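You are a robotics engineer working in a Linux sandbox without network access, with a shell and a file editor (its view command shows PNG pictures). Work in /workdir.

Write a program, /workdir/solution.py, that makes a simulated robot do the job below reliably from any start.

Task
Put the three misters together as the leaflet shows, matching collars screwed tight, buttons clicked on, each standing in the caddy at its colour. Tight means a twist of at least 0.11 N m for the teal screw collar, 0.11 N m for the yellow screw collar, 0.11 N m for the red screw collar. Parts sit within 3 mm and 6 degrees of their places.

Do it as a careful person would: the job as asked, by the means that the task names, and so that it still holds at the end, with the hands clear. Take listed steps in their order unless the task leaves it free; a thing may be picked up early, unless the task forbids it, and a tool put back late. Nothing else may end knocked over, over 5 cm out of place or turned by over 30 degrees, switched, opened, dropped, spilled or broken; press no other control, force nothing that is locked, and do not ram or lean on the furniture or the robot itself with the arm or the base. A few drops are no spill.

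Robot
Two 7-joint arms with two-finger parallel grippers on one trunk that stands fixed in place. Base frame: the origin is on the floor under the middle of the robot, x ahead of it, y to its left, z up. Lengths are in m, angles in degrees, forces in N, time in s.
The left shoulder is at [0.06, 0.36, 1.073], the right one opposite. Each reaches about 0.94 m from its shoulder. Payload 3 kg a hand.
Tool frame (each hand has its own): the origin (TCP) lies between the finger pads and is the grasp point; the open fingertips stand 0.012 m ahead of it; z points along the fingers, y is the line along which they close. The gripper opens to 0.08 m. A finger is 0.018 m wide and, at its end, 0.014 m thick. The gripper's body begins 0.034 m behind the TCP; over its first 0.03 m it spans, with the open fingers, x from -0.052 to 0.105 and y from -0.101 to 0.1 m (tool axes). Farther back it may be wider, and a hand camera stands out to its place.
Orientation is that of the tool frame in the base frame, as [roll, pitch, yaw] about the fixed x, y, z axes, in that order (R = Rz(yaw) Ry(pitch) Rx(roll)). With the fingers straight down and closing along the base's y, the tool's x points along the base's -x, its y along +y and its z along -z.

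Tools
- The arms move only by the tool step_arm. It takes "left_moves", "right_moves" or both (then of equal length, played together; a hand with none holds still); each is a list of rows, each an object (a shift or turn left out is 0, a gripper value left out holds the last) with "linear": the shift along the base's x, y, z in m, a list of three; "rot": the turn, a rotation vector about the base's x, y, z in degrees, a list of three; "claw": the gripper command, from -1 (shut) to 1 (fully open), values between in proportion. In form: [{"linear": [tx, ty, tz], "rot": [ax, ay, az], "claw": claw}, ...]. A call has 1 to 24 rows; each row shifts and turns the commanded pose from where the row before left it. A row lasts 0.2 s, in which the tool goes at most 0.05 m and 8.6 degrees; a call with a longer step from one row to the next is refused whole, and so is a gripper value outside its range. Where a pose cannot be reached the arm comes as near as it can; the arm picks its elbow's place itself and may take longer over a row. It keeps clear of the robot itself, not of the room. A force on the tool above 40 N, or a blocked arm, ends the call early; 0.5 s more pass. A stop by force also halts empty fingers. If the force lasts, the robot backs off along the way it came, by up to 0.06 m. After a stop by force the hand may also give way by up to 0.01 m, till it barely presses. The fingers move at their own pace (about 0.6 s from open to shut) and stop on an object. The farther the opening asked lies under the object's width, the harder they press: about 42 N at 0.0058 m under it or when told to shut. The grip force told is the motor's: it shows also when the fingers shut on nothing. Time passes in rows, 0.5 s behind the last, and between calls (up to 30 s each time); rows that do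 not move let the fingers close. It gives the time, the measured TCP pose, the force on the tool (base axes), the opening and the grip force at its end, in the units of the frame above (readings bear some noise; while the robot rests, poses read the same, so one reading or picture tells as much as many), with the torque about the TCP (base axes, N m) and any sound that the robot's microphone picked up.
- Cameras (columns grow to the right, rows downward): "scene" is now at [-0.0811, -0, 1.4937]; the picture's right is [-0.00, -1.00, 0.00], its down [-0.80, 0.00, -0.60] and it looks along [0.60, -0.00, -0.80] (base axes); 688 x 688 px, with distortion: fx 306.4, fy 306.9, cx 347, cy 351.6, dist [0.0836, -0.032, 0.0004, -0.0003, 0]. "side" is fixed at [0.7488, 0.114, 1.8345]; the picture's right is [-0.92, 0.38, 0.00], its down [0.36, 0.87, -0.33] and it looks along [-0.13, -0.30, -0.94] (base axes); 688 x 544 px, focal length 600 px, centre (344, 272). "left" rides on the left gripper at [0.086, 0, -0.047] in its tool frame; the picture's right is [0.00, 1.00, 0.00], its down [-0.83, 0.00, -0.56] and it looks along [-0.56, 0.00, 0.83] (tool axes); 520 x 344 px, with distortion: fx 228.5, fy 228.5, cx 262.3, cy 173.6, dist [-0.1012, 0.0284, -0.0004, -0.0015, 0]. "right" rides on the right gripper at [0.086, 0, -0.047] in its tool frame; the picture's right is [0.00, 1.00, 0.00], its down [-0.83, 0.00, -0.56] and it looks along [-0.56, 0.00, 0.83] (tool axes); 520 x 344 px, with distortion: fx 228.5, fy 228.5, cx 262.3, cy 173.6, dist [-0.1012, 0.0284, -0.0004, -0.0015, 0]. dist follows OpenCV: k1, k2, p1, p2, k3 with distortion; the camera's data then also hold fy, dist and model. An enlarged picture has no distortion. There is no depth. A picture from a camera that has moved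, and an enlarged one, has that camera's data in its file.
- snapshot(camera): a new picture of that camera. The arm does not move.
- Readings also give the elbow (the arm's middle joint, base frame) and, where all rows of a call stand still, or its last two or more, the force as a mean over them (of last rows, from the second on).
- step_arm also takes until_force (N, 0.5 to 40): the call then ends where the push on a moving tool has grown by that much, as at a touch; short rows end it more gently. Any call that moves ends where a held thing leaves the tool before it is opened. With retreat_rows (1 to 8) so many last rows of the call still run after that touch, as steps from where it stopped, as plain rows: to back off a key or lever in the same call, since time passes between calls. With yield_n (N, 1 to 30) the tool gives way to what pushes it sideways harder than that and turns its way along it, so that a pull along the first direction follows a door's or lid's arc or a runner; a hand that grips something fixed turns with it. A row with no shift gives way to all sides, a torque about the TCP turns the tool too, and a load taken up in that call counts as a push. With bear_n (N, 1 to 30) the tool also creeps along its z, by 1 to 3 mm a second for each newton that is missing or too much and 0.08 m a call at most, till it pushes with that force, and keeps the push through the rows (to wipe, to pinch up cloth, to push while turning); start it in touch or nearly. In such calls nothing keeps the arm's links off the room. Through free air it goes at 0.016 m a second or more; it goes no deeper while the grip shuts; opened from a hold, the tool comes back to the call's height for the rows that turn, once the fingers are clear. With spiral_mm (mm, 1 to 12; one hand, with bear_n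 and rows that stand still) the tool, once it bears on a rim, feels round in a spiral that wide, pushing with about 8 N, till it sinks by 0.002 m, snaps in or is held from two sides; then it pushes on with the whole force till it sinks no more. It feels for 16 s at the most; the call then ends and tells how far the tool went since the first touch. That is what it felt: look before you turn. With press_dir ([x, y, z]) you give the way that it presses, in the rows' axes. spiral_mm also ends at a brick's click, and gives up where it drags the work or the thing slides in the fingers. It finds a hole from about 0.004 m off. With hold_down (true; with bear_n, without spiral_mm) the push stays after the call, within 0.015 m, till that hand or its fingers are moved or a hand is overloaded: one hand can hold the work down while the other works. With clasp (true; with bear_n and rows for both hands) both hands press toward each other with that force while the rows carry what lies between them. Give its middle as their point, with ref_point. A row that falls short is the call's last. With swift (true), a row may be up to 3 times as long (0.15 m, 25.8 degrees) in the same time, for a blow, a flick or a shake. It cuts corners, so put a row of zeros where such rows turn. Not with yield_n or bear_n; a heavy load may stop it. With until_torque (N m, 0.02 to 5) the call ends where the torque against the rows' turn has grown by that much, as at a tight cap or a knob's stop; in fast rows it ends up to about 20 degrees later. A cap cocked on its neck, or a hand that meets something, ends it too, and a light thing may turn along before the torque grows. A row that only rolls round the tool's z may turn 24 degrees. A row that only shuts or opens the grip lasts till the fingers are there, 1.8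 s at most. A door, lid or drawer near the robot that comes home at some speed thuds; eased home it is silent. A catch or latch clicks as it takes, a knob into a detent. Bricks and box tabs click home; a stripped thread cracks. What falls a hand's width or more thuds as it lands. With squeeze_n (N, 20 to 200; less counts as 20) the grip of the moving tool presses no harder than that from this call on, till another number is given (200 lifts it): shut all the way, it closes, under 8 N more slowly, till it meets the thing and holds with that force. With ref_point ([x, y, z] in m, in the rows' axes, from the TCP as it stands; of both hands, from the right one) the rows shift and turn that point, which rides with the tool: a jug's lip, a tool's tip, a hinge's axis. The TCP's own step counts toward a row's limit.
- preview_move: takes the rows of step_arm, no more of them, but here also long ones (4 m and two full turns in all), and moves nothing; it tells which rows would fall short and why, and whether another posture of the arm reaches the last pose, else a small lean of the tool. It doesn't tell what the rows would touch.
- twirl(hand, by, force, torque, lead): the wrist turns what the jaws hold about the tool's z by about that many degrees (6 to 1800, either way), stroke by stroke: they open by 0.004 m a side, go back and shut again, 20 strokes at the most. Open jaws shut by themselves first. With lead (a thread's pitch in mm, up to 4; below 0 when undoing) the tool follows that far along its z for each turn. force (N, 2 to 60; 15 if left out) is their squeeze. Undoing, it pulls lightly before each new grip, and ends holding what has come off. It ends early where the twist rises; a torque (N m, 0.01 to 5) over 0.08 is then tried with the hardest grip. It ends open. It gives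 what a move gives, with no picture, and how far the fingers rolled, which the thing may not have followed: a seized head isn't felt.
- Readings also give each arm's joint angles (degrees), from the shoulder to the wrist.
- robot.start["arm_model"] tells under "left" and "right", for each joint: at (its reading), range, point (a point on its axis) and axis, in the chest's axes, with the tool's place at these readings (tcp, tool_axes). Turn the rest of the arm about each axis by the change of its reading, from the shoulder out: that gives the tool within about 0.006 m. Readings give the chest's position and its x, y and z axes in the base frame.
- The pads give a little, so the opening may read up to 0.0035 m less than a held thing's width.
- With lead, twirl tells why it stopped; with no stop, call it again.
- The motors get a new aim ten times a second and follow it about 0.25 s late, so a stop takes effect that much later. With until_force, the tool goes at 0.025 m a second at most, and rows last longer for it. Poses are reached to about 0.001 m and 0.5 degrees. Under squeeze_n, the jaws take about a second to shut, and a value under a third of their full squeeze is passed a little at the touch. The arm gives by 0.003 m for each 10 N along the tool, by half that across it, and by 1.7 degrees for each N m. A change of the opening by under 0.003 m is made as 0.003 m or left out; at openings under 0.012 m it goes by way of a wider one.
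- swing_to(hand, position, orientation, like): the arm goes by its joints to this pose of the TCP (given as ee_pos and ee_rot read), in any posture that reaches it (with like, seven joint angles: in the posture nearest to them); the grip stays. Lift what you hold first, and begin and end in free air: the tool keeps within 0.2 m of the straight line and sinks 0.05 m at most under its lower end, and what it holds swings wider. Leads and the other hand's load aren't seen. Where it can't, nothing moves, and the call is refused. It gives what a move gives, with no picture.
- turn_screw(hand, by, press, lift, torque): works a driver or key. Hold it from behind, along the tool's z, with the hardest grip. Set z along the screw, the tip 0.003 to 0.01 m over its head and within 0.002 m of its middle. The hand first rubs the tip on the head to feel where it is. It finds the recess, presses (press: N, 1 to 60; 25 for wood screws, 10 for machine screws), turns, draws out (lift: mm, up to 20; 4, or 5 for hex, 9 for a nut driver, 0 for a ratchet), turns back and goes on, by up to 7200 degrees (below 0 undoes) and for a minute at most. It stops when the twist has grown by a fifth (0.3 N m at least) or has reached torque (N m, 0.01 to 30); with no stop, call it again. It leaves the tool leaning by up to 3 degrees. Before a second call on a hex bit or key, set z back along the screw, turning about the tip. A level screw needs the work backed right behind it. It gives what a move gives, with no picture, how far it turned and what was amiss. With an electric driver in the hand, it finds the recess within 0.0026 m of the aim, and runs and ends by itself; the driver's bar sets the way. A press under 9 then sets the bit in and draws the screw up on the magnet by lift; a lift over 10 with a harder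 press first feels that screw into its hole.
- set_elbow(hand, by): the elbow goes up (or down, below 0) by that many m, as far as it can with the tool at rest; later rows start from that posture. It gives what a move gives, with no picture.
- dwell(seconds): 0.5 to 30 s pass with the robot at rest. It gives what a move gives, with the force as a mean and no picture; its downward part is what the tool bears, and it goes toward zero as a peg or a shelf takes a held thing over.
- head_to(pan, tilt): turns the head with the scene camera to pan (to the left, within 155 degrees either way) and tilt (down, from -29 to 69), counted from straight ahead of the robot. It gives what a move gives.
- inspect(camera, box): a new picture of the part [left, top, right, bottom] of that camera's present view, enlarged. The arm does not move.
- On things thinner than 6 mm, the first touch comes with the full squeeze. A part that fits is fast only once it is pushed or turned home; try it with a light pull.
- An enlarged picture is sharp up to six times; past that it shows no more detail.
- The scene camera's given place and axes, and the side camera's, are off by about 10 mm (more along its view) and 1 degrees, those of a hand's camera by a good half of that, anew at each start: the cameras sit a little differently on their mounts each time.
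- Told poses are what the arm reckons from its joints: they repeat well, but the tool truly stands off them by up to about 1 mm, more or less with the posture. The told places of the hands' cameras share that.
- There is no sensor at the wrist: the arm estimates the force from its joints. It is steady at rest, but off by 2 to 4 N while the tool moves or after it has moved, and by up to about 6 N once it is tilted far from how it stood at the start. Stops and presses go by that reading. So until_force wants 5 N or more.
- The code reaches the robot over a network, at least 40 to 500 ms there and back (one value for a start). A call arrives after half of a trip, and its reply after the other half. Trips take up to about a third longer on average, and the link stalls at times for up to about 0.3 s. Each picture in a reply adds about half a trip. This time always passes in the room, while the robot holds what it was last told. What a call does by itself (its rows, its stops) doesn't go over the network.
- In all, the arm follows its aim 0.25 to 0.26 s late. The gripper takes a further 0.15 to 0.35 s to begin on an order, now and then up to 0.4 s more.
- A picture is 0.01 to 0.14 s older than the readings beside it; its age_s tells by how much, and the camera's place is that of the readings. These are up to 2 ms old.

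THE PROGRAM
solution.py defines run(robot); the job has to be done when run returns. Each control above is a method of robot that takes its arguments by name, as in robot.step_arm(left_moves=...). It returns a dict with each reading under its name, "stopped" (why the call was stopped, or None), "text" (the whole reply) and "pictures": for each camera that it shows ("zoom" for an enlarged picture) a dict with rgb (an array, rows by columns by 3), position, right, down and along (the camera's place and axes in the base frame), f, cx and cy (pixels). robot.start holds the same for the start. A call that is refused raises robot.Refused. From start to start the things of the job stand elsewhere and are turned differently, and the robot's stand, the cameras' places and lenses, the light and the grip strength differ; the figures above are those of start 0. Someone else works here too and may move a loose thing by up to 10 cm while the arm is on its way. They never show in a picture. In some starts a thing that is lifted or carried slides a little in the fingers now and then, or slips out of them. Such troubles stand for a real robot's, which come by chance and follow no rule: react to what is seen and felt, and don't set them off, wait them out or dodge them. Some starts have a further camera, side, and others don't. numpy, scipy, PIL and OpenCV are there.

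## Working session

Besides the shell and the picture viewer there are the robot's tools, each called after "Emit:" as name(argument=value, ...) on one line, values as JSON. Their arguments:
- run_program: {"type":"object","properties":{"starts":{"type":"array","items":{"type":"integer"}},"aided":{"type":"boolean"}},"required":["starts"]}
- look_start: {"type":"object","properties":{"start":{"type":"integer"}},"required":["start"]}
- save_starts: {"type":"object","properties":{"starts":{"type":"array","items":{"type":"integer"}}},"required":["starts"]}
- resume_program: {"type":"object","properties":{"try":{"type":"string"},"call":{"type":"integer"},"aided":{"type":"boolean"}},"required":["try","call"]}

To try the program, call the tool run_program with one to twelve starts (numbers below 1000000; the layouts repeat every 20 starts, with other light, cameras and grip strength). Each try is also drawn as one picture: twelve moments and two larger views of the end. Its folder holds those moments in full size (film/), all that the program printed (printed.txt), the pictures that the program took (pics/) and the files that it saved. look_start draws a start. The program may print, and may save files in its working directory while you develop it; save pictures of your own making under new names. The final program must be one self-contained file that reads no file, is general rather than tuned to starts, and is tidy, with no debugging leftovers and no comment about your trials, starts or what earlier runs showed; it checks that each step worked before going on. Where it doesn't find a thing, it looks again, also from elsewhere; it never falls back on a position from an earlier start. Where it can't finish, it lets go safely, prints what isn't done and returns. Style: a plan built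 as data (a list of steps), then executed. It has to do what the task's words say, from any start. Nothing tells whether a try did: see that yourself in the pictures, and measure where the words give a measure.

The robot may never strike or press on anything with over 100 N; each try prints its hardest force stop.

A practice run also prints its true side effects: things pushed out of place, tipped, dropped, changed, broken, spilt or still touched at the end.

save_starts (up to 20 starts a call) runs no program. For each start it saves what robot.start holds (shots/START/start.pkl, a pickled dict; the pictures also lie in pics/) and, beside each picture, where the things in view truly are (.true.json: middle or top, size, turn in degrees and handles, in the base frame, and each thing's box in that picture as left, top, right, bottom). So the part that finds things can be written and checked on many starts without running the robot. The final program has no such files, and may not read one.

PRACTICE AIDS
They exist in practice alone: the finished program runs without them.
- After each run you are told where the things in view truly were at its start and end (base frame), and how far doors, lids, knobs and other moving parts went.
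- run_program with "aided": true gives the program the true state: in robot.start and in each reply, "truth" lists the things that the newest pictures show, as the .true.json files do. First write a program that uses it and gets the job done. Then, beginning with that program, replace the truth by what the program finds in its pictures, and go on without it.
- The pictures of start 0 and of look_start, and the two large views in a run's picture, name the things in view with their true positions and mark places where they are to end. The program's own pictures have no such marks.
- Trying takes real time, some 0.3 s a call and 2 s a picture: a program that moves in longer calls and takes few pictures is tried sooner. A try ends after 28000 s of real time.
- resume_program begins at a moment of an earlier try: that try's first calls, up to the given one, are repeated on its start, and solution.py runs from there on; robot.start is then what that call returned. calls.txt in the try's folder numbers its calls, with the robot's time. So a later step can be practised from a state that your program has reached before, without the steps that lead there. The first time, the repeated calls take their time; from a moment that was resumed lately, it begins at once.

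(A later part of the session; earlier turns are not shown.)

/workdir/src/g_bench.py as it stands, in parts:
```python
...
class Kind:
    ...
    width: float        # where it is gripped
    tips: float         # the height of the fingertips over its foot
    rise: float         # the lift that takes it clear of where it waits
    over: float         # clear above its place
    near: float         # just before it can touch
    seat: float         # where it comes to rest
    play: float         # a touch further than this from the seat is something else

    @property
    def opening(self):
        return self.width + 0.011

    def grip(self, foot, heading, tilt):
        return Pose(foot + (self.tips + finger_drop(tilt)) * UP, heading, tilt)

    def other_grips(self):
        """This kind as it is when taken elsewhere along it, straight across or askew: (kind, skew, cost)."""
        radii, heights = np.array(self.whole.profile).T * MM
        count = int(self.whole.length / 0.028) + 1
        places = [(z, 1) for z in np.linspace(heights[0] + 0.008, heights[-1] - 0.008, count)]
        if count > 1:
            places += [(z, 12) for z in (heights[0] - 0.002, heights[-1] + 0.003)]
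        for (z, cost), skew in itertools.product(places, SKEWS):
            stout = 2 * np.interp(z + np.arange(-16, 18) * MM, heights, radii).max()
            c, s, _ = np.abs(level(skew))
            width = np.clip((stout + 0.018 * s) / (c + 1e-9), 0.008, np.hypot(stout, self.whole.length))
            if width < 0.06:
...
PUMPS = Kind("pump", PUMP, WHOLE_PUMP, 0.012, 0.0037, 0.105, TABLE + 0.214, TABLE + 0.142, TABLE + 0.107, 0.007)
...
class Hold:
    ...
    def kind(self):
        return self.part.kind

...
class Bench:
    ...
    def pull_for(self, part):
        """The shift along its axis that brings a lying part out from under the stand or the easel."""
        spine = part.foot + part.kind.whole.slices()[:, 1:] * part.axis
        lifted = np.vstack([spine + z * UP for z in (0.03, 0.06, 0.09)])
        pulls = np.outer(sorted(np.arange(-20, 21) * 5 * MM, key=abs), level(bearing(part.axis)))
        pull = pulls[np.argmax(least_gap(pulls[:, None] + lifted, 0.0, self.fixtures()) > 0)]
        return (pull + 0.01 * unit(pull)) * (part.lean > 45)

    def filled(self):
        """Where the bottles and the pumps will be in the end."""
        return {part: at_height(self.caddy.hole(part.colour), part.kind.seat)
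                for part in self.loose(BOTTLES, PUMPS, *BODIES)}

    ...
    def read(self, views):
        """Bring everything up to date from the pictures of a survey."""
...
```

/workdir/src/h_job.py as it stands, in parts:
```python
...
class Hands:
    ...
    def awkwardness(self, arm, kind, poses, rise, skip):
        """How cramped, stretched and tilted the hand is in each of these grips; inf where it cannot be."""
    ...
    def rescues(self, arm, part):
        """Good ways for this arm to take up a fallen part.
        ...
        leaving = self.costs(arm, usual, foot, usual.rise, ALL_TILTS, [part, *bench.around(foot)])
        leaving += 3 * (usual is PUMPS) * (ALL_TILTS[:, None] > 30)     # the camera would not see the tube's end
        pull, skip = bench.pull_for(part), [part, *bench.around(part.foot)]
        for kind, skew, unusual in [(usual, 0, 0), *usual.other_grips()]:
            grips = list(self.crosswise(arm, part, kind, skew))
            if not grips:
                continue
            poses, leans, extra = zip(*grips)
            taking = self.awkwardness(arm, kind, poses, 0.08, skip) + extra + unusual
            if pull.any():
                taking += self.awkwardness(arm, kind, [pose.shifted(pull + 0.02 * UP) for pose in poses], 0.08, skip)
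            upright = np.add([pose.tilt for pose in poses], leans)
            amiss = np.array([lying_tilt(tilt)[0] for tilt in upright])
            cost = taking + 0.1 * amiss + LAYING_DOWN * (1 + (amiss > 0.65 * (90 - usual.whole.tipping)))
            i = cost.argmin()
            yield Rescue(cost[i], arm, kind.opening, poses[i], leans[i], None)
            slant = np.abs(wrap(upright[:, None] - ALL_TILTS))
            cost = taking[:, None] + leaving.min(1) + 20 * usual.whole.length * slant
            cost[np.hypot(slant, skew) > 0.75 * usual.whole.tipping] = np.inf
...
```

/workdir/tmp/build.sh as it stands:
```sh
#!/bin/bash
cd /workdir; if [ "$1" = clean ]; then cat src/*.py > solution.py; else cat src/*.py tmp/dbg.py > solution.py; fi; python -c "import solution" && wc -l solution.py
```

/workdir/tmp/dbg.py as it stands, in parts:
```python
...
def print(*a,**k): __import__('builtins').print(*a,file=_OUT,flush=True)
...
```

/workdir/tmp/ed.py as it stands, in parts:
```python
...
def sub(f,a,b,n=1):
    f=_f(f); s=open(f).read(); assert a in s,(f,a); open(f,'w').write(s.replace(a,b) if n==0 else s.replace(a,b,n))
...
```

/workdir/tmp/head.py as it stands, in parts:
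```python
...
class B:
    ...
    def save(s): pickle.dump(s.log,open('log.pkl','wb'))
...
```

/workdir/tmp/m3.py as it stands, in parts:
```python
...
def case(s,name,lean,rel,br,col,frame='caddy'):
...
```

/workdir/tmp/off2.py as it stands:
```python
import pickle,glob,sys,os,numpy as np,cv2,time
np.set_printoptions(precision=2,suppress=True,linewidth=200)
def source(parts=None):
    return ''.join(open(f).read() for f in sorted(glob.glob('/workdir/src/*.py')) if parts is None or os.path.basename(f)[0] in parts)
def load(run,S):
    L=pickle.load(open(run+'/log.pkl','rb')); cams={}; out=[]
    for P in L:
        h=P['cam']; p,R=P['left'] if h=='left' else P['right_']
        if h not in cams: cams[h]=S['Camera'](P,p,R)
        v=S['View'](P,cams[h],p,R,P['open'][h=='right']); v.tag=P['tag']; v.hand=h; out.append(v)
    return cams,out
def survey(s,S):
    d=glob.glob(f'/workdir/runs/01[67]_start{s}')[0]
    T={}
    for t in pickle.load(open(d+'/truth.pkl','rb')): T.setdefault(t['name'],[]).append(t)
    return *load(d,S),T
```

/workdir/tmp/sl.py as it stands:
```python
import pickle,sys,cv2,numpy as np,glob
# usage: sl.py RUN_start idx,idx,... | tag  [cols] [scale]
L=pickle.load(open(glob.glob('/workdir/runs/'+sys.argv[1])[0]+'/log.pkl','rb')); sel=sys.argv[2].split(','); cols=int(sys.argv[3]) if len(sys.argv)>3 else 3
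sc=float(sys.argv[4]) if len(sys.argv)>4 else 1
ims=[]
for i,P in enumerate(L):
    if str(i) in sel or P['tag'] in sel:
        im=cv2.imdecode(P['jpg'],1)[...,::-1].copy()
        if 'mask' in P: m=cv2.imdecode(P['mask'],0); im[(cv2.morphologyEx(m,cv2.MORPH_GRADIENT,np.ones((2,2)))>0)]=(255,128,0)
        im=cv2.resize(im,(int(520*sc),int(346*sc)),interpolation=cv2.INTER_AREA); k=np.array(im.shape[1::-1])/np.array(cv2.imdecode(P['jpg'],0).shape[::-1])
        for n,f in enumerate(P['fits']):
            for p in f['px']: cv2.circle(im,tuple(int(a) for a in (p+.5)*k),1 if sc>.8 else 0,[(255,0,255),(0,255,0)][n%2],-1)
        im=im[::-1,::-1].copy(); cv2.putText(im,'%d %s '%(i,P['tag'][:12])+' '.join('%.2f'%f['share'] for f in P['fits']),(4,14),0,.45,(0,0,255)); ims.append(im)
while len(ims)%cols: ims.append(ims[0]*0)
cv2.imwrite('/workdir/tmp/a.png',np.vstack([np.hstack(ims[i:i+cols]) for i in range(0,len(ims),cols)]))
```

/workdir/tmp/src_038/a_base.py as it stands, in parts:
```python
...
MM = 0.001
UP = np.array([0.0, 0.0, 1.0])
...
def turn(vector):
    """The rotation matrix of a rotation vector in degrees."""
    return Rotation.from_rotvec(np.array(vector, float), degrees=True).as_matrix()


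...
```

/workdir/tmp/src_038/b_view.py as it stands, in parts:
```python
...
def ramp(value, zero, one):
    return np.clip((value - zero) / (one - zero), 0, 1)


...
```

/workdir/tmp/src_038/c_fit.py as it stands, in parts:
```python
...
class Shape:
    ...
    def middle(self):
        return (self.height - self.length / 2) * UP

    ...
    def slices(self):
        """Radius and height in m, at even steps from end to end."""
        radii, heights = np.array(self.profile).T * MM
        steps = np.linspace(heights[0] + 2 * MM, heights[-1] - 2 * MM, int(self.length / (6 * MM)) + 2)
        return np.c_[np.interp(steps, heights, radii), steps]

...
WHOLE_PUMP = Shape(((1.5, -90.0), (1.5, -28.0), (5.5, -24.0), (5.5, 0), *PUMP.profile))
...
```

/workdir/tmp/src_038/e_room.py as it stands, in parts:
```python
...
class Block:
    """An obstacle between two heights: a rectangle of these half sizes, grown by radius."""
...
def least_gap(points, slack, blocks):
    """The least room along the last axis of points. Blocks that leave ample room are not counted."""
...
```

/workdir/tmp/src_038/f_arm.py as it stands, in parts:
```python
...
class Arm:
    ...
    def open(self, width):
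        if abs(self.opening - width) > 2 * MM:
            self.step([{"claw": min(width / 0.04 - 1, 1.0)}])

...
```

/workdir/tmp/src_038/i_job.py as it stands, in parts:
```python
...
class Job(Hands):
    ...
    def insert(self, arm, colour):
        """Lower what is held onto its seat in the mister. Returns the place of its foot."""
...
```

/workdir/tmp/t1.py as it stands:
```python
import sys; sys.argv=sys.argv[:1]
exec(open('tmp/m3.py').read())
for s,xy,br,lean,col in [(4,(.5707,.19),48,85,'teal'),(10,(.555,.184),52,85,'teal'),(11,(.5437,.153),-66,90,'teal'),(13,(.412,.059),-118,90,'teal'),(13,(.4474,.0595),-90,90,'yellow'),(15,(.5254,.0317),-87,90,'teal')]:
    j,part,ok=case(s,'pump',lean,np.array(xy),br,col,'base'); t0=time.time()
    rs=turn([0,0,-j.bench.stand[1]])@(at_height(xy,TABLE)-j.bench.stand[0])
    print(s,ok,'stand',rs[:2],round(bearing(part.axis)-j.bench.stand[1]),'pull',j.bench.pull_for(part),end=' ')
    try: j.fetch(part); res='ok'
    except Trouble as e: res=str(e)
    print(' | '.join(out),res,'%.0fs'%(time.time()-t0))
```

```bash
cd /workdir; grep -n "read caddy\|grip \|HEARD\|rescue\|LOST\|spray pump \[" runs/040_start305/log.txt | cut -c1-220 | sed -n 1,45p; python tmp/sl.py 040_start305 45,46,47,48,49,50 3 1 2>&1 | tail -2
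```

```text
12:  104.7 read caddy [651.   30.3 310.1] stand (array([0.5, 0.1, 0.8]), 48.0) leaflet (array([ 888.5, -416.6,  800. ]), np.float64(-40.0)) bare 842
31:  141.0   grip right 21.1 [ -0.4   0.  -98.9] F 29
42:  179.2   grip right 20.9 [  0.1  -0.  -98.6] F 29
53:  222.5   grip right 20.9 [  0.5   0.  -98.8] F 30
61:  265.6   grip right 11.0 [ -0.6  -0.  -16.1] F 29
67:  274.4 LOST the teal mister's pump [ 569.5   92.3 1025.9] [0.0, 80.1]
68:        spray pump [580.  64. 837.] [0.814, 0.861] 81
69:        spray pump [544. 142. 867.] [0.81, 0.924] 0
70:        spray pump [575. 174. 867.] [0.81, 0.924] 0
75:  344.2 read caddy [650.1  29.8 310. ] stand (array([0.5, 0.1, 0.8]), 48.0) leaflet (array([ 888.5, -416.6,  800. ]), np.float64(-40.0)) bare 960
85:  344.2 LOST the teal mister's pump [ 569.5   92.3 1025.9] [80.1, 80.1]
86:        spray pump [580.  64. 837.] [0.814, 0.861] 81
87:        spray pump [544. 142. 867.] [0.81, 0.924] 0
88:        spray pump [575. 174. 867.] [0.81, 0.924] 0
91:  379.1   rescue right 48.6 open 21 at -82 grip [572.1  17.4 830.3] h 59 t 24 lean 81 end None
92:  379.1   rescue left 46.6 open 21 at -81 grip [572.1  17.4 833.6] h -121 t -54 lean -81 end None
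93:  379.1   rescue right 48.4 open 21 at -82 grip [572.1  17.4 828.8] h 59 t 24 lean 81 end None
94:  379.1   rescue left 47.0 open 21 at -81 grip [572.1  17.4 833.6] h -121 t -54 lean -81 end None
95:  403.0   grip left 3.3 [-4.1 -0.  76.5] F 29
96:  412.5 LOST the teal mister's pump [447.3 -69.2 830.5] [80.1, 3.3]
97:        spray pump [495. -78. 828.] [0.811, 0.844] 87
98:        spray pump [544. 142. 867.] [0.81, 0.924] 0
99:        spray pump [575. 174. 867.] [0.81, 0.924] 0
102:  490.7 read caddy [666.3  14.9 305.5] stand (array([0.5, 0.1, 0.8]), 45.0) leaflet (array([ 888.5, -416.6,  800. ]), np.float64(-40.0)) bare 965
112:  490.7 LOST the teal mister's pump [447.3 -69.2 830.5] [80.1, 79.4]
113:        spray pump [491. -80. 806.] [0.785, 0.827] 83
114:        spray pump [544. 142. 867.] [0.81, 0.924] 0
115:        spray pump [575. 174. 867.] [0.81, 0.924] 0
121:  601.6   rescue right 9.6 open 23 at 18 grip [541.3 -85.1 817.5] h -6 t -23 lean 83 end (array([629.2,  67.2, 907. ]), 'h 82 t 60')
122:  601.6   rescue left 9.2 open 23 at 19 grip [541.7 -85.2 817.7] h -6 t -28 lean 83 end (array([629.2,  67.2, 907. ]), 'h -122 t 55')
123:  601.6   rescue right 9.1 open 23 at 18 grip [541.3 -85.1 817.5] h -6 t -23 lean 83 end (array([629.2,  67.2, 907. ]), 'h 52 t 60')
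124:  601.6   rescue left 9.6 open 23 at 18 grip [541.3 -85.1 817.5] h -6 t -23 lean 83 end (array([629.2,  67.2, 907. ]), 'h 38 t 60')
126:  632.1   grip right 11.0 [  5.    0.  -18.4] F 29
128:  640.9 LOST the teal mister's pump [ 626.    63.1 1032.1] [11.0, 79.4]
129:        spray pump [629.  67. 981.] [0.923, 1.038] 1
130:        spray pump [544. 142. 867.] [0.81, 0.924] 0
131:        spray pump [575. 174. 867.] [0.81, 0.924] 0
143:  737.4 read caddy [666.3  14.9 305.5] stand (array([0.5, 0.1, 0.8]), 45.0) leaflet (array([ 888.5, -416.6,  800. ]), np.float64(-40.0)) bare 957
153:  737.4 LOST the teal mister's pump [ 626.    63.1 1032.1] [79.9, 79.4]
154:        spray pump [628.  67. 874.] [0.817, 0.931] 0
155:        spray pump [544. 142. 867.] [0.81, 0.924] 0
156:        spray pump [575. 174. 867.] [0.81, 0.924] 0
161:  824.2   grip left 10.8 [  0.2   0.  -16.2] F 29
170:  865.0   grip left 10.8 [ -0.6  -0.  -16.1] F 30
179:  924.2   grip right 11.0 [ -0.2  -0.  -16.3] F 29
```

View /workdir/runs/040_start305/film.png

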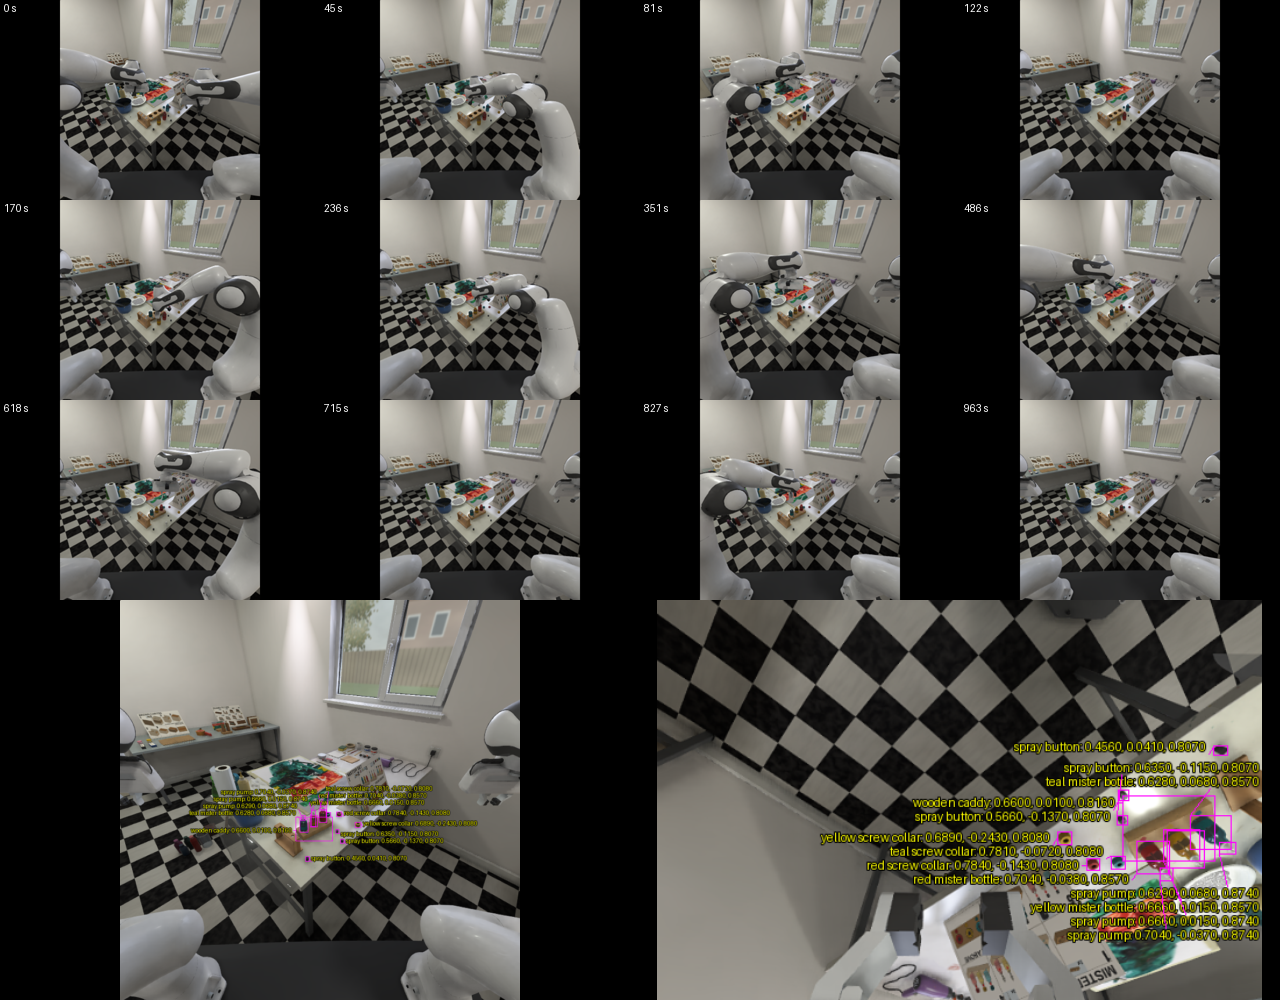

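```bash
cd /workdir; awk '$2>=375 && $2<=420' runs/040_start305/calls.txt | cut -c1-260 | head -40; head -3 runs/040_start305/calls.txt | cut -c1-200; cat tmp/m3.py; cat src/e_room.py | sed -n 1,75p
```

```text
251 375.0 s inspect
252 377.9 s step_arm
253 379.1 s dwell
254 379.3 s inspect
255 391.4 s step_arm
256 395.4 s step_arm
257 396.3 s step_arm
258 397.2 s step_arm
259 398.1 s step_arm
260 399.1 s step_arm
261 401.7 s step_arm
262 403.0 s step_arm
263 405.2 s step_arm
264 411.4 s step_arm
265 412.5 s step_arm
266 412.8 s snapshot
267 415.2 s step_arm
268 416.4 s step_arm
269 418.0 s step_arm
1 2.9 s step_arm
2 4.4 s step_arm
3 5.7 s dwell
# one given case: layout kind lean caddy_x caddy_y bearing [colour]
import sys; A=sys.argv[1:]; sys.argv=[sys.argv[0],'button']
exec(open('tmp/mock2.py').read().split("for s in [int(a) for a in ARGS[1:]]:")[0])
np.set_printoptions(precision=3,suppress=True,linewidth=200)
def case(s,name,lean,rel,br,col,frame='caddy'):
    cad,st,lf,feet,bare,cams,T=setup(s)
    if lf is None: lf=(at_height(st[0],TABLE)+[.395,-.562,0],-45.)
    kind=KN[name]; m=Mock(); j=Job(m); b=j.bench; b.caddy,b.stand,b.leaflet,(b.bare,b.elbow_room)=cad,st,lf,bare
    lp=[t for n in T if 'loop' in n for t in T[n]][0]['centre']; b.pail=Block(at_height(lp,TABLE)+[.057,.066,0],TABLE+.13,.093)
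    for k,p in b.parts.items(): p.foot=feet[k[0].name,k[1]]
    for a in j.arms: a.camera=cams[a.side]; m.p[a.side]=a.rest.tcp.copy()
    j.link.state=m.read(); order=['bottle','pump','collar','body','button']; part=b.part(kind,col)
    for (k,c),p in b.parts.items():
        if (order.index(k.name),COLOURS.index(c))<(order.index(name),COLOURS.index(col)) and not (name=='body' and k is COLLARS and COLOURS.index(c)>COLOURS.index(col)):
            p.foot,p.fitted=at_height(cad.hole(c),k.seat),True; b.join(c,{BOTTLES:BARE,PUMPS:PUMPED,COLLARS:SCREWED,BUTTONS:FINISHED}[k])
    o,h=(cad.middle,cad.heading) if frame=='caddy' else st if frame=='stand' else (np.zeros(3),0)
    mid=at_height(o+turn([0,0,h])@[*rel,0],0); part.lose(mid); sh=kind.whole
    part.axis=turn(lean*level(br+h+90))@UP; part.foot=mid-part.axis*sh.middle[2]; part.foot[2]+=TABLE-part.points[:,2].min()
    pts=np.vstack([part.foot+z*part.axis+r*np.array([[1,0,0],[-1,0,0],[0,1,0],[0,-1,0]]) for r,z in sh.slices()])
    out.clear(); LANDED[:]=part.foot,part.axis
    return j,part,min(bl.gap(pts,0).min() for bl in b.blocks([part]))>0.0005
if A:
    for col in A[6:] or COLOURS:
        j,part,ok=case(int(A[0]),A[1],float(A[2]),np.array(A[3:5],float)*MM,float(A[5]),col)
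        _tr=Hands.travel
        def tr(s,arm,goal):
            try: _tr(s,arm,goal)
            except Trouble: print('from',arm.pose,'to',goal,'hold',bool(arm.hold),[round(s.room_along(arm,[e,w,w.above(TABLE+.22)]),4) for e in (arm.pose,goal) for w in [s.way_out(arm,e)]]); raise
        Hands.travel=tr
        try: j.fetch(part); res='ok'
        except Trouble as e: res=str(e)
        Hands.travel=_tr
        print(col,ok,' | '.join(out),res)


# ---------------------------------------------------------------------------- obstacles

def feature_cloud(views):
    """Points over the table on which pairs of pictures agree."""
    sift, matcher = cv2.SIFT_create(contrastThreshold=0.02), cv2.BFMatcher()
    features = []
    for view in views:
        grey = cv2.cvtColor(view.rgb, cv2.COLOR_RGB2GRAY)
        keys, marks = sift.detectAndCompute(grey, (view.open > 0.5).astype(np.uint8))
        if len(keys) > 2:
            features.append((view.eye, view.rays(np.array([k.pt for k in keys]) - 0.25), marks))
    cloud = [np.zeros((0, 3))]
    for (eye_a, rays_a, marks_a), (eye_b, rays_b, marks_b) in itertools.combinations(features, 2):
        pairs = [(best.queryIdx, best.trainIdx) for best, second in matcher.knnMatch(marks_a, marks_b, 2)
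                 if best.distance < 0.85 * second.distance]
        if not pairs:
            continue
        a, b = rays_a[[i for i, _ in pairs]], rays_b[[j for _, j in pairs]]
        cosine, base = (a * b).sum(1), eye_b - eye_a
        sine2 = np.maximum(1 - cosine ** 2, 1e-9)
        reach_a = (a @ base - cosine * (b @ base)) / sine2
        reach_b = (cosine * (a @ base) - b @ base) / sine2
        on_a, on_b = eye_a + reach_a[:, None] * a, eye_b + reach_b[:, None] * b
        good = ((np.linalg.norm(on_a - on_b, axis=1) < 1.5 * MM) & (sine2 > 0.02)
                & (np.minimum(reach_a, reach_b) > 0.1) & (on_a[:, 2] > TABLE + 0.02))
        cloud.append((on_a + on_b)[good] / 2)
    return np.vstack(cloud)


def find_leaflet(cloud, caddy):
    """The middle of the leaning card's lower edge and its heading, from the print on its face."""
    width, _, height = LEAFLET_SIZE
    cloud = cloud[cloud[:, 2] < TABLE + height]
    best = (LEAFLET_VOTES, None, None, None)
    for heading in np.arange(-180, 0, 1.0):
        edge = cloud @ level(heading + 90) - (cloud[:, 2] - TABLE) * LEAFLET_LEAN
        on_face = np.abs(edge[:, None] - edge) < 0.005
        votes = on_face.sum(1)
        if len(votes) and votes.max() > best[0]:
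            chosen = on_face[votes.argmax()]
            best = (votes.max(), heading, edge[chosen].mean(), cloud[chosen] @ level(heading))
    _, heading, edge, along = best
    if heading is None:
        return None
    along = along[(np.abs(along[:, None] - along) < 0.015).sum(1) >= 5]
    if len(along) == 0:
        return None
    half = width / 2 - LEAFLET_BORDER
    beyond = np.median(along) > caddy @ level(heading)
    middle = np.percentile(along, 1) + half if beyond else np.percentile(along, 99) - half
    return at_height(middle * level(heading) + edge * level(heading + 90), TABLE), heading


@dataclass(frozen=True)
class Block:
    """An obstacle between two heights: a rectangle of these half sizes, grown by radius."""
    middle: np.ndarray
    top: float
    radius: float = 0.0
    half: tuple = (0.0, 0.0)
    heading: float = 0.0
    bottom: float = 0.0

    def beside(self, points):
        c, s, _ = level(self.heading)
        x, y = points[..., 0] - self.middle[0], points[..., 1] - self.middle[1]
        u, v = np.abs(x * c + y * s) - self.half[0], np.abs(y * c - x * s) - self.half[1]
        return np.hypot(np.maximum(u, 0), np.maximum(v, 0)) - self.radius

    def gap(self, points, slack):
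        """The room at these points. Heights are well known, so room above counts threefold."""
        aside = np.maximum(self.beside(points), self.bottom - points[..., 2])
        return np.maximum(aside - slack, 3 * (points[..., 2] - self.top - slack))
```

```bash
cd /workdir; cat > solution.py <<'E'
import numpy as np
from PIL import Image
def run(robot):
    s=robot.start
    print(s['time_s'],s['left_ee_pos'],s['left_ee_rot'],s['left_wrist_force'],s['left_joint angles'])
    for cam in ('scene','left'):
        r=robot.snapshot(camera=cam)
        for t in r.get('truth') or []:
            if any(w in t['name'] for w in ('caddy','pump','stand','bottle')): print(cam,t['name'],t['centre'],t.get('yaw'),t.get('tilt'))
    r=robot.inspect(camera='scene',box=[250,220,420,390]); Image.fromarray(r['pictures']['zoom']['rgb']).save('z.png')
E
```

```text
(no output)
```

Emit:
resume_program(try="040_start305", call=263, aided=true)

```text
start 305: the program ran to its end; ended at 406 s after 3 calls; force stops 0; side effects: ms pump0 is still touched; picture: runs/041_start305/film.png
truly, at the start (base frame, m): wooden caddy middle [0.644, 0.025, 0.816], turned -50.0 degrees; teal mister bottle middle [0.724, -0.111, 0.849], turned -87.0 degrees; spray pump middle [0.513, 0.109, 0.867], turned -44.0 degrees; yellow mister bottle middle [0.525, -0.009, 0.849], turned 112.0 degrees; spray pump middle [0.544, 0.142, 0.867], turned -44.0 degrees; red mister bottle middle [0.59, -0.068, 0.849], turned -3.0 degrees; spray pump middle [0.575, 0.174, 0.867], turned -44.0 degrees; teal screw collar middle [0.781, -0.072, 0.808], turned -10.0 degrees; spray button middle [0.456, 0.041, 0.807], turned 77.0 degrees; yellow screw collar middle [0.689, -0.243, 0.808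], turned -27.0 degrees; spray button middle [0.566, -0.137, 0.807], turned -37.0 degrees; red screw collar middle [0.784, -0.143, 0.808], turned -57.0 degrees; spray button middle [0.635, -0.115, 0.807], turned 28.0 degrees; pail's wire loop middle [0.68, 0.316, 0.898], turned to -0.0 degrees (shut 0.0, open 85.0); drying stand middle [0.544, 0.142, 0.85], turned 46.0 degrees; wide wash brush middle [0.708, 0.431, 0.901], turned -55.0 degrees
truly, at the end (base frame, m): wooden caddy middle [0.66, 0.01, 0.816], turned -54.0 degrees; teal mister bottle middle [0.628, 0.068, 0.857], turned -12.0 degrees; spray pump middle [0.596, 0.059, 0.944], turned -53.0 degrees; yellow mister bottle middle [0.666, 0.015, 0.857], turned 107.0 degrees; spray pump middle [0.544, 0.142, 0.867], turned -44.0 degrees; red mister bottle middle [0.703, -0.038, 0.857], turned -9.0 degrees; spray pump middle [0.575, 0.174, 0.867], turned -44.0 degrees; teal screw collar middle [0.781, -0.072, 0.808], turned -10.0 degrees; spray button middle [0.456, 0.041, 0.807], turned 77.0 degrees; yellow screw collar middle [0.689, -0.243, 0.808], turned -27.0 degrees; spray button middle [0.566, -0.137, 0.807], turned -37.0 degrees; red screw collar middle [0.784, -0.143, 0.808], turned -57.0 degrees; spray button middle [0.635, -0.115, 0.807], turned 28.0 degrees; drying stand middle [0.544, 0.142, 0.85], turned 46.0 degrees; pail's wire loop middle [0.68, 0.316, 0.898], turned to -0.0 degrees (shut 0.0, open 85.0); water pail middle [0.744, 0.388, 0.856], turned 135.0 degrees
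truly, parts that move: pail's wire loop turns from 0 (shut) to 85 (open) degrees: -0 at the start, -0 to -0 on the way, -0 at the end
405.2 [0.5718, 0.0172, 0.9387] [179.9, -54.3, 58.9] [3.7, -0.2, 3.3] [41.6, 31.0, 7.0, 100.7, -55.9, 79.5, -45.9]
scene wooden caddy [0.66, 0.01, 0.816] -54.0 0
scene teal mister bottle [0.628, 0.068, 0.857] -12.0 0
scene spray pump [0.596, 0.059, 0.944] -53.0 78
scene yellow mister bottle [0.666, 0.015, 0.857] 107.0 0
scene spray pump [0.544, 0.142, 0.867] -44.0 0
scene red mister bottle [0.703, -0.038, 0.857] -9.0 0
scene spray pump [0.575, 0.174, 0.867] -44.0 0
scene drying stand [0.544, 0.142, 0.85] 46.0 0
left wooden caddy [0.66, 0.01, 0.816] -54.0 0
left teal mister bottle [0.628, 0.068, 0.857] -12.0 0
left spray pump [0.596, 0.059, 0.944] -53.0 78
left yellow mister bottle [0.666, 0.015, 0.857] 107.0 0
left spray pump [0.544, 0.142, 0.867] -44.0 0
left red mister bottle [0.703, -0.038, 0.857] -9.0 0
left spray pump [0.575, 0.174, 0.867] -44.0 0
left drying stand [0.544, 0.142, 0.85] 46.0 0
```

```bash
cd /workdir; sed -n 75,131p src/e_room.py; cat tmp/ed.py
```

```text
        return np.maximum(aside - slack, 3 * (points[..., 2] - self.top - slack))


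def leaflet_blocks(edge, heading):
    """The easel: its foot, its leaning board in slices, and the struts behind the board."""
    width, depth, height = LEAFLET_SIZE

    def piece(front, back, low, high, inset=0.0):
        return Block(edge + (front + back) / 2 * level(heading + 90), TABLE + high, 0.002,
                     (width / 2 - inset, (back - front) / 2), heading, TABLE + low)

    blocks = [piece(0, depth, 0, 2 * MM)]
    for low, high in itertools.pairwise(np.linspace(0, height, 13)):
        blocks.append(piece(low * LEAFLET_LEAN, high * LEAFLET_LEAN, low - 0.012, high))
    for low, high in itertools.pairwise(np.linspace(0, 0.8 * height, 5)):
        blocks.append(piece(high * LEAFLET_LEAN, depth - 0.3 * low, 0, high, inset=0.05))
    return blocks


def least_gap(points, slack, blocks):
    """The least room along the last axis of points. Blocks that leave ample room are not counted."""
    reach = AMPLE + np.max(slack)
    flat, slack = points.reshape(-1, 3), np.broadcast_to(slack, points.shape[:-1]).ravel()
    x, y, z = (column.astype(np.float32) for column in (flat[:, 0], flat[:, 1], flat[:, 2] - slack))
    gaps = 3 * (z - TABLE)
    for block in blocks:
        c, s, _ = np.abs(level(block.heading))
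        size = np.array([[c, s], [s, c]]) @ block.half + block.radius + reach
        (x0, y0), (x1, y1) = (block.middle[:2] - size).tolist(), (block.middle[:2] + size).tolist()
        near = np.flatnonzero((z < float(block.top) + AMPLE / 3) & (x > x0) & (x < x1) & (y > y0) & (y < y1))
        if len(near):
            gaps[near] = np.minimum(gaps[near], block.gap(flat[near], slack[near]))
    return gaps.reshape(points.shape[:-1]).min(-1).astype(float)


def in_sight(eye, points, blocks):
    """Which of these points no block hides from the eye."""
    way = np.arange(4, 130, 6)[:, None] * MM * unit(eye - points)[:, None]
    return least_gap(points[:, None] + way, 0.0, blocks) > 0


def hand_points(opening):
    """Points on the hand in its tool frame, and the slack that each is to have."""
    def slab(x0, x1, y, z):
        return [(a, b, z) for a in np.linspace(x0, x1, int((x1 - x0) / 0.018) + 2)
                for b in np.linspace(-y, y, int(2 * y / 0.018) + 2)]

    fingers = [(x, side * (opening / 2 + y), z)
               for z, half, outer in ((0.0123, 0.009, 0.014), (0.0, 0.009, 0.018),
                                      (-0.012, 0.010, 0.022), (-0.023, 0.011, 0.027))
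               for x in (-half, 0, half) for y in (0, outer) for side in (-1, 1)]
    body = [p for z, x in ((-0.034, 0.021), (-0.055, 0.025), (-0.075, 0.028), (-0.095, 0.031))
            for p in slab(-x, x, 0.101, z)]
    body += slab(-0.052, -0.03, 0.017, -0.044) + slab(-0.052, 0.084, 0.017, -0.07)
    body += [(x, y, z) for x, z in ((0.075, -0.052), (0.091, -0.041), (0.105, -0.061)) for y in (-0.013, 0.013)]
    body += [p for r, z in ((0.045, -0.104), (0.06, -0.14), (0.06, -0.19)) for p in circle(r, z, 14)]
    return np.array(fingers + body), np.r_[np.zeros(len(fingers)), np.full(len(body), 5 * MM)]
import glob
def _f(f): return '/workdir/'+f if '/' in f else glob.glob(f'/workdir/src/{f}*.py')[0]
def sub(f,a,b,n=1):
    f=_f(f); s=open(f).read(); assert a in s,(f,a); open(f,'w').write(s.replace(a,b) if n==0 else s.replace(a,b,n))
def cut(f,a,b,new):
    f=_f(f); s=open(f).read(); i=s.index(a); j=s.index(b,i) if b else len(s); open(f,'w').write(s[:i]+new+s[j:])
```

```bash
cd /workdir; python - <<'E'
import sys; sys.path.insert(0,'tmp')
from ed import *
sub('g_bench','''    @property
    def blocks(self):
        if self.lean:
            spots = [(self.foot + z * self.axis, r) for r, z in self.kind.whole.slices()]
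            return [Block(spot, spot[2] + r, r) for spot, r in spots]
''','''    @property
    def spine(self):
        """Points along the axis, and the radius at each."""
        radii, heights = self.kind.whole.slices().T
        return self.foot + np.outer(heights, self.axis), radii

    @property
    def blocks(self):
        if self.lean:
            return [Block(spot, spot[2] + r, r) for spot, r in zip(*self.spine)]
''')
sub('g_bench','''        spine = part.foot + part.kind.whole.slices()[:, 1:] * part.axis
        lifted = np.vstack([spine + z * UP for z in (0.03, 0.06, 0.09)])
''','''        lifted = np.vstack([part.spine[0] + z * UP for z in (0.03, 0.06, 0.09)])
''')
sub('g_bench','''    def filled(self):''','''    def swing_cost(self, part, kind, skew):
        """Fingers that close askew swing a lying part round, which should not push it into anything."""
        (spine, radii), centre = part.spine, part.foot + kind.tips * part.axis
        swung = centre + (spine - centre) @ turn([0, 0, skew]).T
        room = least_gap(swung, radii, self.blocks([part]))
        return 20 * ramp(room, -3 * MM, -15 * MM) * (0 < abs(skew) < 45)

    def filled(self):''')
sub('h_job','''            taking = self.awkwardness(arm, kind, poses, 0.08, skip) + extra + unusual
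''','''            taking = self.awkwardness(arm, kind, poses, 0.08, skip) + extra + unusual
            taking += bench.swing_cost(part, kind, skew)
''')
E
tmp/build.sh
cat > tmp/t13.py <<'E'
import sys; sys.argv=sys.argv[:1]
exec(open('tmp/m3.py').read())
j,part,ok=case(5,'pump',81,np.array((.5815,.065)),79,'teal','base')
part.foot[2]+=.8367-(part.foot+part.axis*WHOLE_PUMP.middle[2])[2]; LANDED[:]=part.foot,part.axis
for arm in j.arms:
    for w in sorted(j.rescues(arm,part),key=lambda w:w.cost)[:5]: print(arm.side,round(w.cost,1),w.grip.tcp,round(w.grip.heading),round(w.grip.tilt),w.end is None)
for k,s,c in PUMPS.other_grips():
    if k.tips<-.08: print(round(k.tips,3),s,j.bench.swing_cost(part,k,s))
E
python tmp/t13.py; python tmp/t1.py | cut -c1-220
```

```text
2446 solution.py
right 71.4 [0.57  0.008 0.827] 59 24 True
right inf [0.591 0.115 0.845] 79 -51 True
right inf [0.591 0.115 0.845] 79 -51 False
right inf [0.573 0.02  0.829] 79 -6 True
right inf [0.573 0.02  0.829] 59 -6 True
left 66.8 [0.572 0.017 0.834] -121 -54 True
left 71.4 [0.57  0.008 0.827] 59 24 True
left inf [0.59  0.109 0.844] -101 -24 True
left inf [0.59  0.109 0.844] -101 -24 False
left inf [0.572 0.017 0.829] -101 -54 True
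-0.091 0 0.0
-0.091 -20 20.0
-0.091 20 2.499999677141507
-0.091 -40 0.0
-0.091 40 8.333333966632683
-0.091 -65 0.0
-0.091 65 0.0
-0.101 0 0.0
-0.101 -20 20.0
-0.101 20 2.499999677141507
-0.101 -40 0.0
-0.101 40 8.333333966632683
-0.101 -65 0.0
-0.101 65 0.0
4 True stand [ 0.022 -0.043] 3 pull [0. 0. 0.] infr@19 t-55 lay no hand has room to take the teal mister's pump where it has fallen 7s
10 True stand [ 0.105 -0.032] 10 pull [0. 0. 0.] 35l@17 t0 lay | 6l@18 t29→-55 ok 12s
11 False stand [ 0.01  -0.032] -108 pull [ 0.024 -0.055  0.   ] move yellow body | move red body | 32l@32 t-30→60 ok 38s
13 False stand [-0.081 -0.023] -163 pull [-0.031 -0.057  0.   ] 15r@-3 t-45→45 ok 8s
13 False stand [-0.055 -0.048] -135 pull [ 0.    -0.035  0.   ] 39r@20 t25 lay | 6r@18 t29→-55 ok 15s
15 False stand [-0.097 -0.039] -147 pull [ 0.002 -0.04   0.   ] 12l@17 t-30→60 ok 8s
```

```bash
cd /workdir; python - <<'E'
import sys; sys.path.insert(0,'tmp')
from ed import *
sub('g_bench','''        swung = centre + (spine - centre) @ turn([0, 0, skew]).T
        room = least_gap(swung, radii, self.blocks([part]))
''','''        swung = centre + (spine - centre) @ turn(np.outer(np.linspace(0, -skew, 5)[1:], UP))
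        room = least_gap(swung, radii, self.blocks([part])).min()
''')
E
tmp/build.sh; python tmp/t13.py | tail -14;  (time python tmp/mock.py > tmp/mock_after.txt 2>&1) 2>&1 | grep real & (time REPS=1 timeout 500 python tmp/mock2.py pump,body,bottle,collar,button 0 1 2 3 4 5 6 7 > tmp/m2_b.txt 2>&1) 2>&1 | grep real; wait; grep -c "All three" tmp/mock_after.txt; cut -c1-200 tmp/m2_b.txt | tail -42
```

```text
2446 solution.py
-0.091 0 0.0
-0.091 -20 20.0
-0.091 20 2.499999677141507
-0.091 -40 20.0
-0.091 40 8.333333966632683
-0.091 -65 0.0
-0.091 65 0.0
-0.101 0 0.0
-0.101 -20 20.0
-0.101 20 2.499999677141507
-0.101 -40 20.0
-0.101 40 8.333333966632683
-0.101 -65 0.0
-0.101 65 0.0
real	2m57.065s
real	4m34.219s
20
0 pump 84 caddy [-29  39] 177 stand [  48 -133] easel [-518  171] reach 0.73 infr@13 t-21 lay no hand has room to take the red 5s
0 body 90 caddy [  26 -102] 139 stand [ -99 -167] easel [-484   22] reach 0.59 41r@8 t15 lay | 4r@105 t-40→50 ok 10s
0 bottle 90 caddy [-131   78] 138 stand [102 -38] easel [-613  225] reach 0.78 51l@67 t-20 lay | 4r@101 t-40→50 ok 9s
0 collar 180 caddy [ -7 101] -166 stand [ 106 -164] easel [-487  229] reach 0.79 37l@-1 t30 lay | 26l@11 t-20→30 ok 11s
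0 button 0 caddy [160  46] 53 stand [  26 -322] easel [-329  149] reach 0.75  ok 1s
1 pump 116 caddy [-96  58] 73 stand [ 62 -77] easel [-591  219] reach 0.79 34l@8 t11 lay | 6l@18 t29→-55 ok 12s
1 body 90 caddy [  54 -121] -51 stand [-117 -228] easel [-447   34] reach 0.62 5l@105 t-50→40 ok 3s
1 bottle 90 caddy [   7 -117] -98 stand [-113 -181] easel [-493   40] reach 0.62 6r@102 t-50→40 ok 3s
1 collar 0 caddy [ 84 -78] 45 stand [ -74 -259] easel [-415   76] reach 0.67  ok 1s
1 button 180 caddy [ 156 -104] 164 stand [-100 -330] easel [-344   47] reach 0.66 37r@-3 t30 lay | 11r@18 t-50→30 ok 9s
2 pump 116 caddy [-103   60] -12 stand [ 80 -56] easel [-624  201] reach 0.68 54l@-54 t-46 lay | 6l@18 t29→-55 ok 12s
2 body 90 caddy [-51 -71] -173 stand [ -48 -115] easel [-558   76] reach 0.57 infr@99 t-5 lay no hand has room to take the yel 6s
2 bottle 90 caddy [143 -86] 121 stand [ -54 -310] easel [-363   80] reach 0.64 25r@68 t-25→60 ok 3s
2 collar 90 caddy [-102  115] -91 stand [135 -55] easel [-628  256] reach 0.74 25l@10 t10→-45 ok 4s
2 button 90 caddy [-233 -196] -32 stand [-181   60] easel [-727  -66] reach 0.42 11l@18 t-50→30 ok 3s
3 pump 116 caddy [-105    9] -89 stand [ 49 -51] easel [-625  167] reach 0.63 38l@-82 t-24 lay | 37r@-32 t6 lay | 6r@18 t29→-55 ok 19s
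3 body 90 caddy [-42  53] -5 stand [  86 -119] easel [-557  204] reach 0.67 infr@105 t-50 lay no hand has room to take the tea 4s
3 bottle 90 caddy [149  44] 170 stand [  56 -308] easel [-368  174] reach 0.69 10r@68 t-30→60 ok 3s
3 collar 90 caddy [150 -52] 145 stand [ -40 -299] easel [-377   78] reach 0.60 30r@12 t0 lay | 10r@18 t-50→30 ok 10s
3 button 180 caddy [-21 -97] 14 stand [ -65 -123] easel [-553   52] reach 0.52 37r@-3 t30 lay | 15r@14 t-50→30 ok 12s
4 pump 116 caddy [149 -55] -125 stand [   7 -306] easel [-380  140] reach 0.77 36r@-9 t6 lay | 6r@18 t29→-55 ok 11s
4 body 90 caddy [ -22 -186] -5 stand [-147 -155] easel [-536  -10] reach 0.59 7r@66 t-30→60 ok 3s
4 bottle 90 caddy [  63 -113] 26 stand [ -62 -230] easel [-459   72] reach 0.68 37r@35 t-0 lay | 4r@102 t-50→40 ok 9s
4 collar 180 caddy [-10 -93] 76 stand [ -54 -153] easel [-535   83] reach 0.68 37r@-1 t30 lay | 10r@17 t30→-45 ok 9s
4 button 180 caddy [  10 -135] 141 stand [ -92 -180] easel [-509   44] reach 0.65 37r@-3 t30 lay | 12r@17 t30→-45 ok 8s
5 pump 116 caddy [-119  154] 106 stand [160 -45] easel [-562  360] reach 0.86 34l@-33 t4 lay | 36l@-31 t1 lay | 7l@18 t29→-55 ok 16s
5 body 90 caddy [ -58 -113] 117 stand [-111  -83] easel [-548   86] reach 0.59 33r@61 t5 lay | 5l@105 t-50→40 ok 9s
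5 bottle 90 caddy [143 -40] -100 stand [ -56 -291] easel [-335  123] reach 0.70 37r@39 t-20→60 ok 3s
5 collar 90 caddy [159 -92] 162 stand [-108 -303] easel [-329   69] reach 0.66 16l@14 t10→-45 ok 4s
5 button 180 caddy [ 135 -125] 136 stand [-140 -276] easel [-358   40] reach 0.62 37r@-3 t30 lay | 25l@6 t15→-45 ok 10s
6 pump 84 caddy [-109  -23] -93 stand [  0 -49] easel [-620  124] reach 0.63 67l@33 t-34 lay | 6l@18 t29→-55 ok 12s
6 body 90 caddy [ 125 -175] -60 stand [ -97 -310] easel [-372   -5] reach 0.56 12r@104 t35→-55 ok 2s
6 bottle 90 caddy [ 16 -72] 8 stand [ -20 -182] easel [-490   86] reach 0.60 infr@102 t-55 lay no hand has room to take the tea 3s
6 collar 180 caddy [271 -27] 144 stand [  77 -422] easel [-240  154] reach 0.76 38r@-1 t30 lay | 10l@17 t30→-45 ok 11s
6 button 0 caddy [ 152 -150] 38 stand [ -67 -331] easel [-348   21] reach 0.59  ok 1s
7 pump 84 caddy [ 55 -99] 57 stand [ -94 -185] easel [-518  -23] reach 0.54 38r@-8 t11 lay | 6r@18 t29→-55 ok 11s
7 body 90 caddy [ 129 -121] -167 stand [-133 -252] easel [-445  -50] reach 0.52 7r@120 t-30→60 ok 3s
7 bottle 90 caddy [  78 -152] 37 stand [-151 -195] easel [-498  -77] reach 0.49 13r@68 t-30→60 ok 3s
7 collar 0 caddy [370 -71] 55 stand [-141 -498] easel [-202  -15] reach 0.66  ok 1s
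7 button 0 caddy [337 -14] 55 stand [ -78 -479] easel [-231   43] reach 0.69 16r@22 t-50→-45 ok 6s
[(('body', 'no'), 2), (('body', 'ok'), 6), (('bottle', 'no'), 1), (('bottle', 'ok'), 7), (('button', 'ok'), 8), (('collar', 'ok'), 8), (('pump', 'no'), 1), (('pump', 'ok'), 7)]
```

```bash
cd /workdir; tmp/build.sh clean; awk 'length>120' solution.py | wc -l; python -m pyflakes solution.py 2>&1 | head; grep -n "open(\|pickle\|truth\|imwrite\|\.save" solution.py | grep -v "arm.open\|helper.open\|def open" ; grep -n "#" solution.py | grep -v "# ----" ; python - <<'E'
import ast,re
s=open('/workdir/solution.py').read(); t=ast.parse(s)
names=[n.name for n in ast.walk(t) if isinstance(n,(ast.FunctionDef,ast.ClassDef))]
for n in t.body:
    if isinstance(n,ast.Assign):
        for x in ast.walk(n):
            if isinstance(x,ast.Name) and isinstance(x.ctx,ast.Store): names.append(x.id)
print('unused:',[n for n in set(names) if len(re.findall(r'\b'+n+r'\b',s))<2])
E
cp solution.py tmp/clean_042.py; cp -r src tmp/src_042
```

```text
2310 solution.py
0
python3.13: No module named pyflakes
23:# The workplace and the kit, in metres.
36:# The robot, in metres and radians.
38:FULL_STRETCH = 0.714        # from shoulder to wrist
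40:FOREARM = np.array([        # balls: back from the wrist, towards the robot's middle, radius
43:# How the work is done.
45:GOOD_FIT = 0.55             # share of a model's outline that has to lie on edges
46:SURE_FIT = 0.68             # with this share there is no need to look further
47:FAIR_FIT = 0.45             # the same for a part of a mister, which others partly hide
48:LOOK_RISE = 0.045           # the hand looks from this far above a grip
49:AMPLE = 0.035               # more room than this is no better
50:AWKWARD = 6.0               # a grip that costs more is avoided
51:LAYING_DOWN = 30.0          # the cost of laying a fallen part down elsewhere before standing it up
56:THREAD_TURN = 820           # degrees; the bottle turns along once its collar is down
57:SCREW_PRESS = 14            # N
58:TIGHT = 0.18                # N m: the 0.11 asked, and a margin for the noise of the readings
60:# Where each hand takes its pictures of the table: TCP, heading, tilt.
234:# Where the red of a warm colour is overexposed, its hue reads too high and its saturation too low.
237:# Hue with its spread, and the soft limits of saturation and of brightness against the table.
1060:    shape: Shape        # as it shows where it waits
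1061:    whole: Shape        # as it shows in the hand
1062:    width: float        # where it is gripped
1063:    tips: float         # the height of the fingertips over its foot
1064:    rise: float         # the lift that takes it clear of where it waits
1065:    over: float         # clear above its place
1066:    near: float         # just before it can touch
1067:    seat: float         # where it comes to rest
1068:    play: float         # a touch further than this from the seat is something else
1102:# The body of a mister is its bottle with all that has been put onto it so far.
1772:        leaving += 3 * (usual is PUMPS) * (ALL_TILTS[:, None] > 30)     # the camera would not see the tube's end
unused: ['__str__']
```

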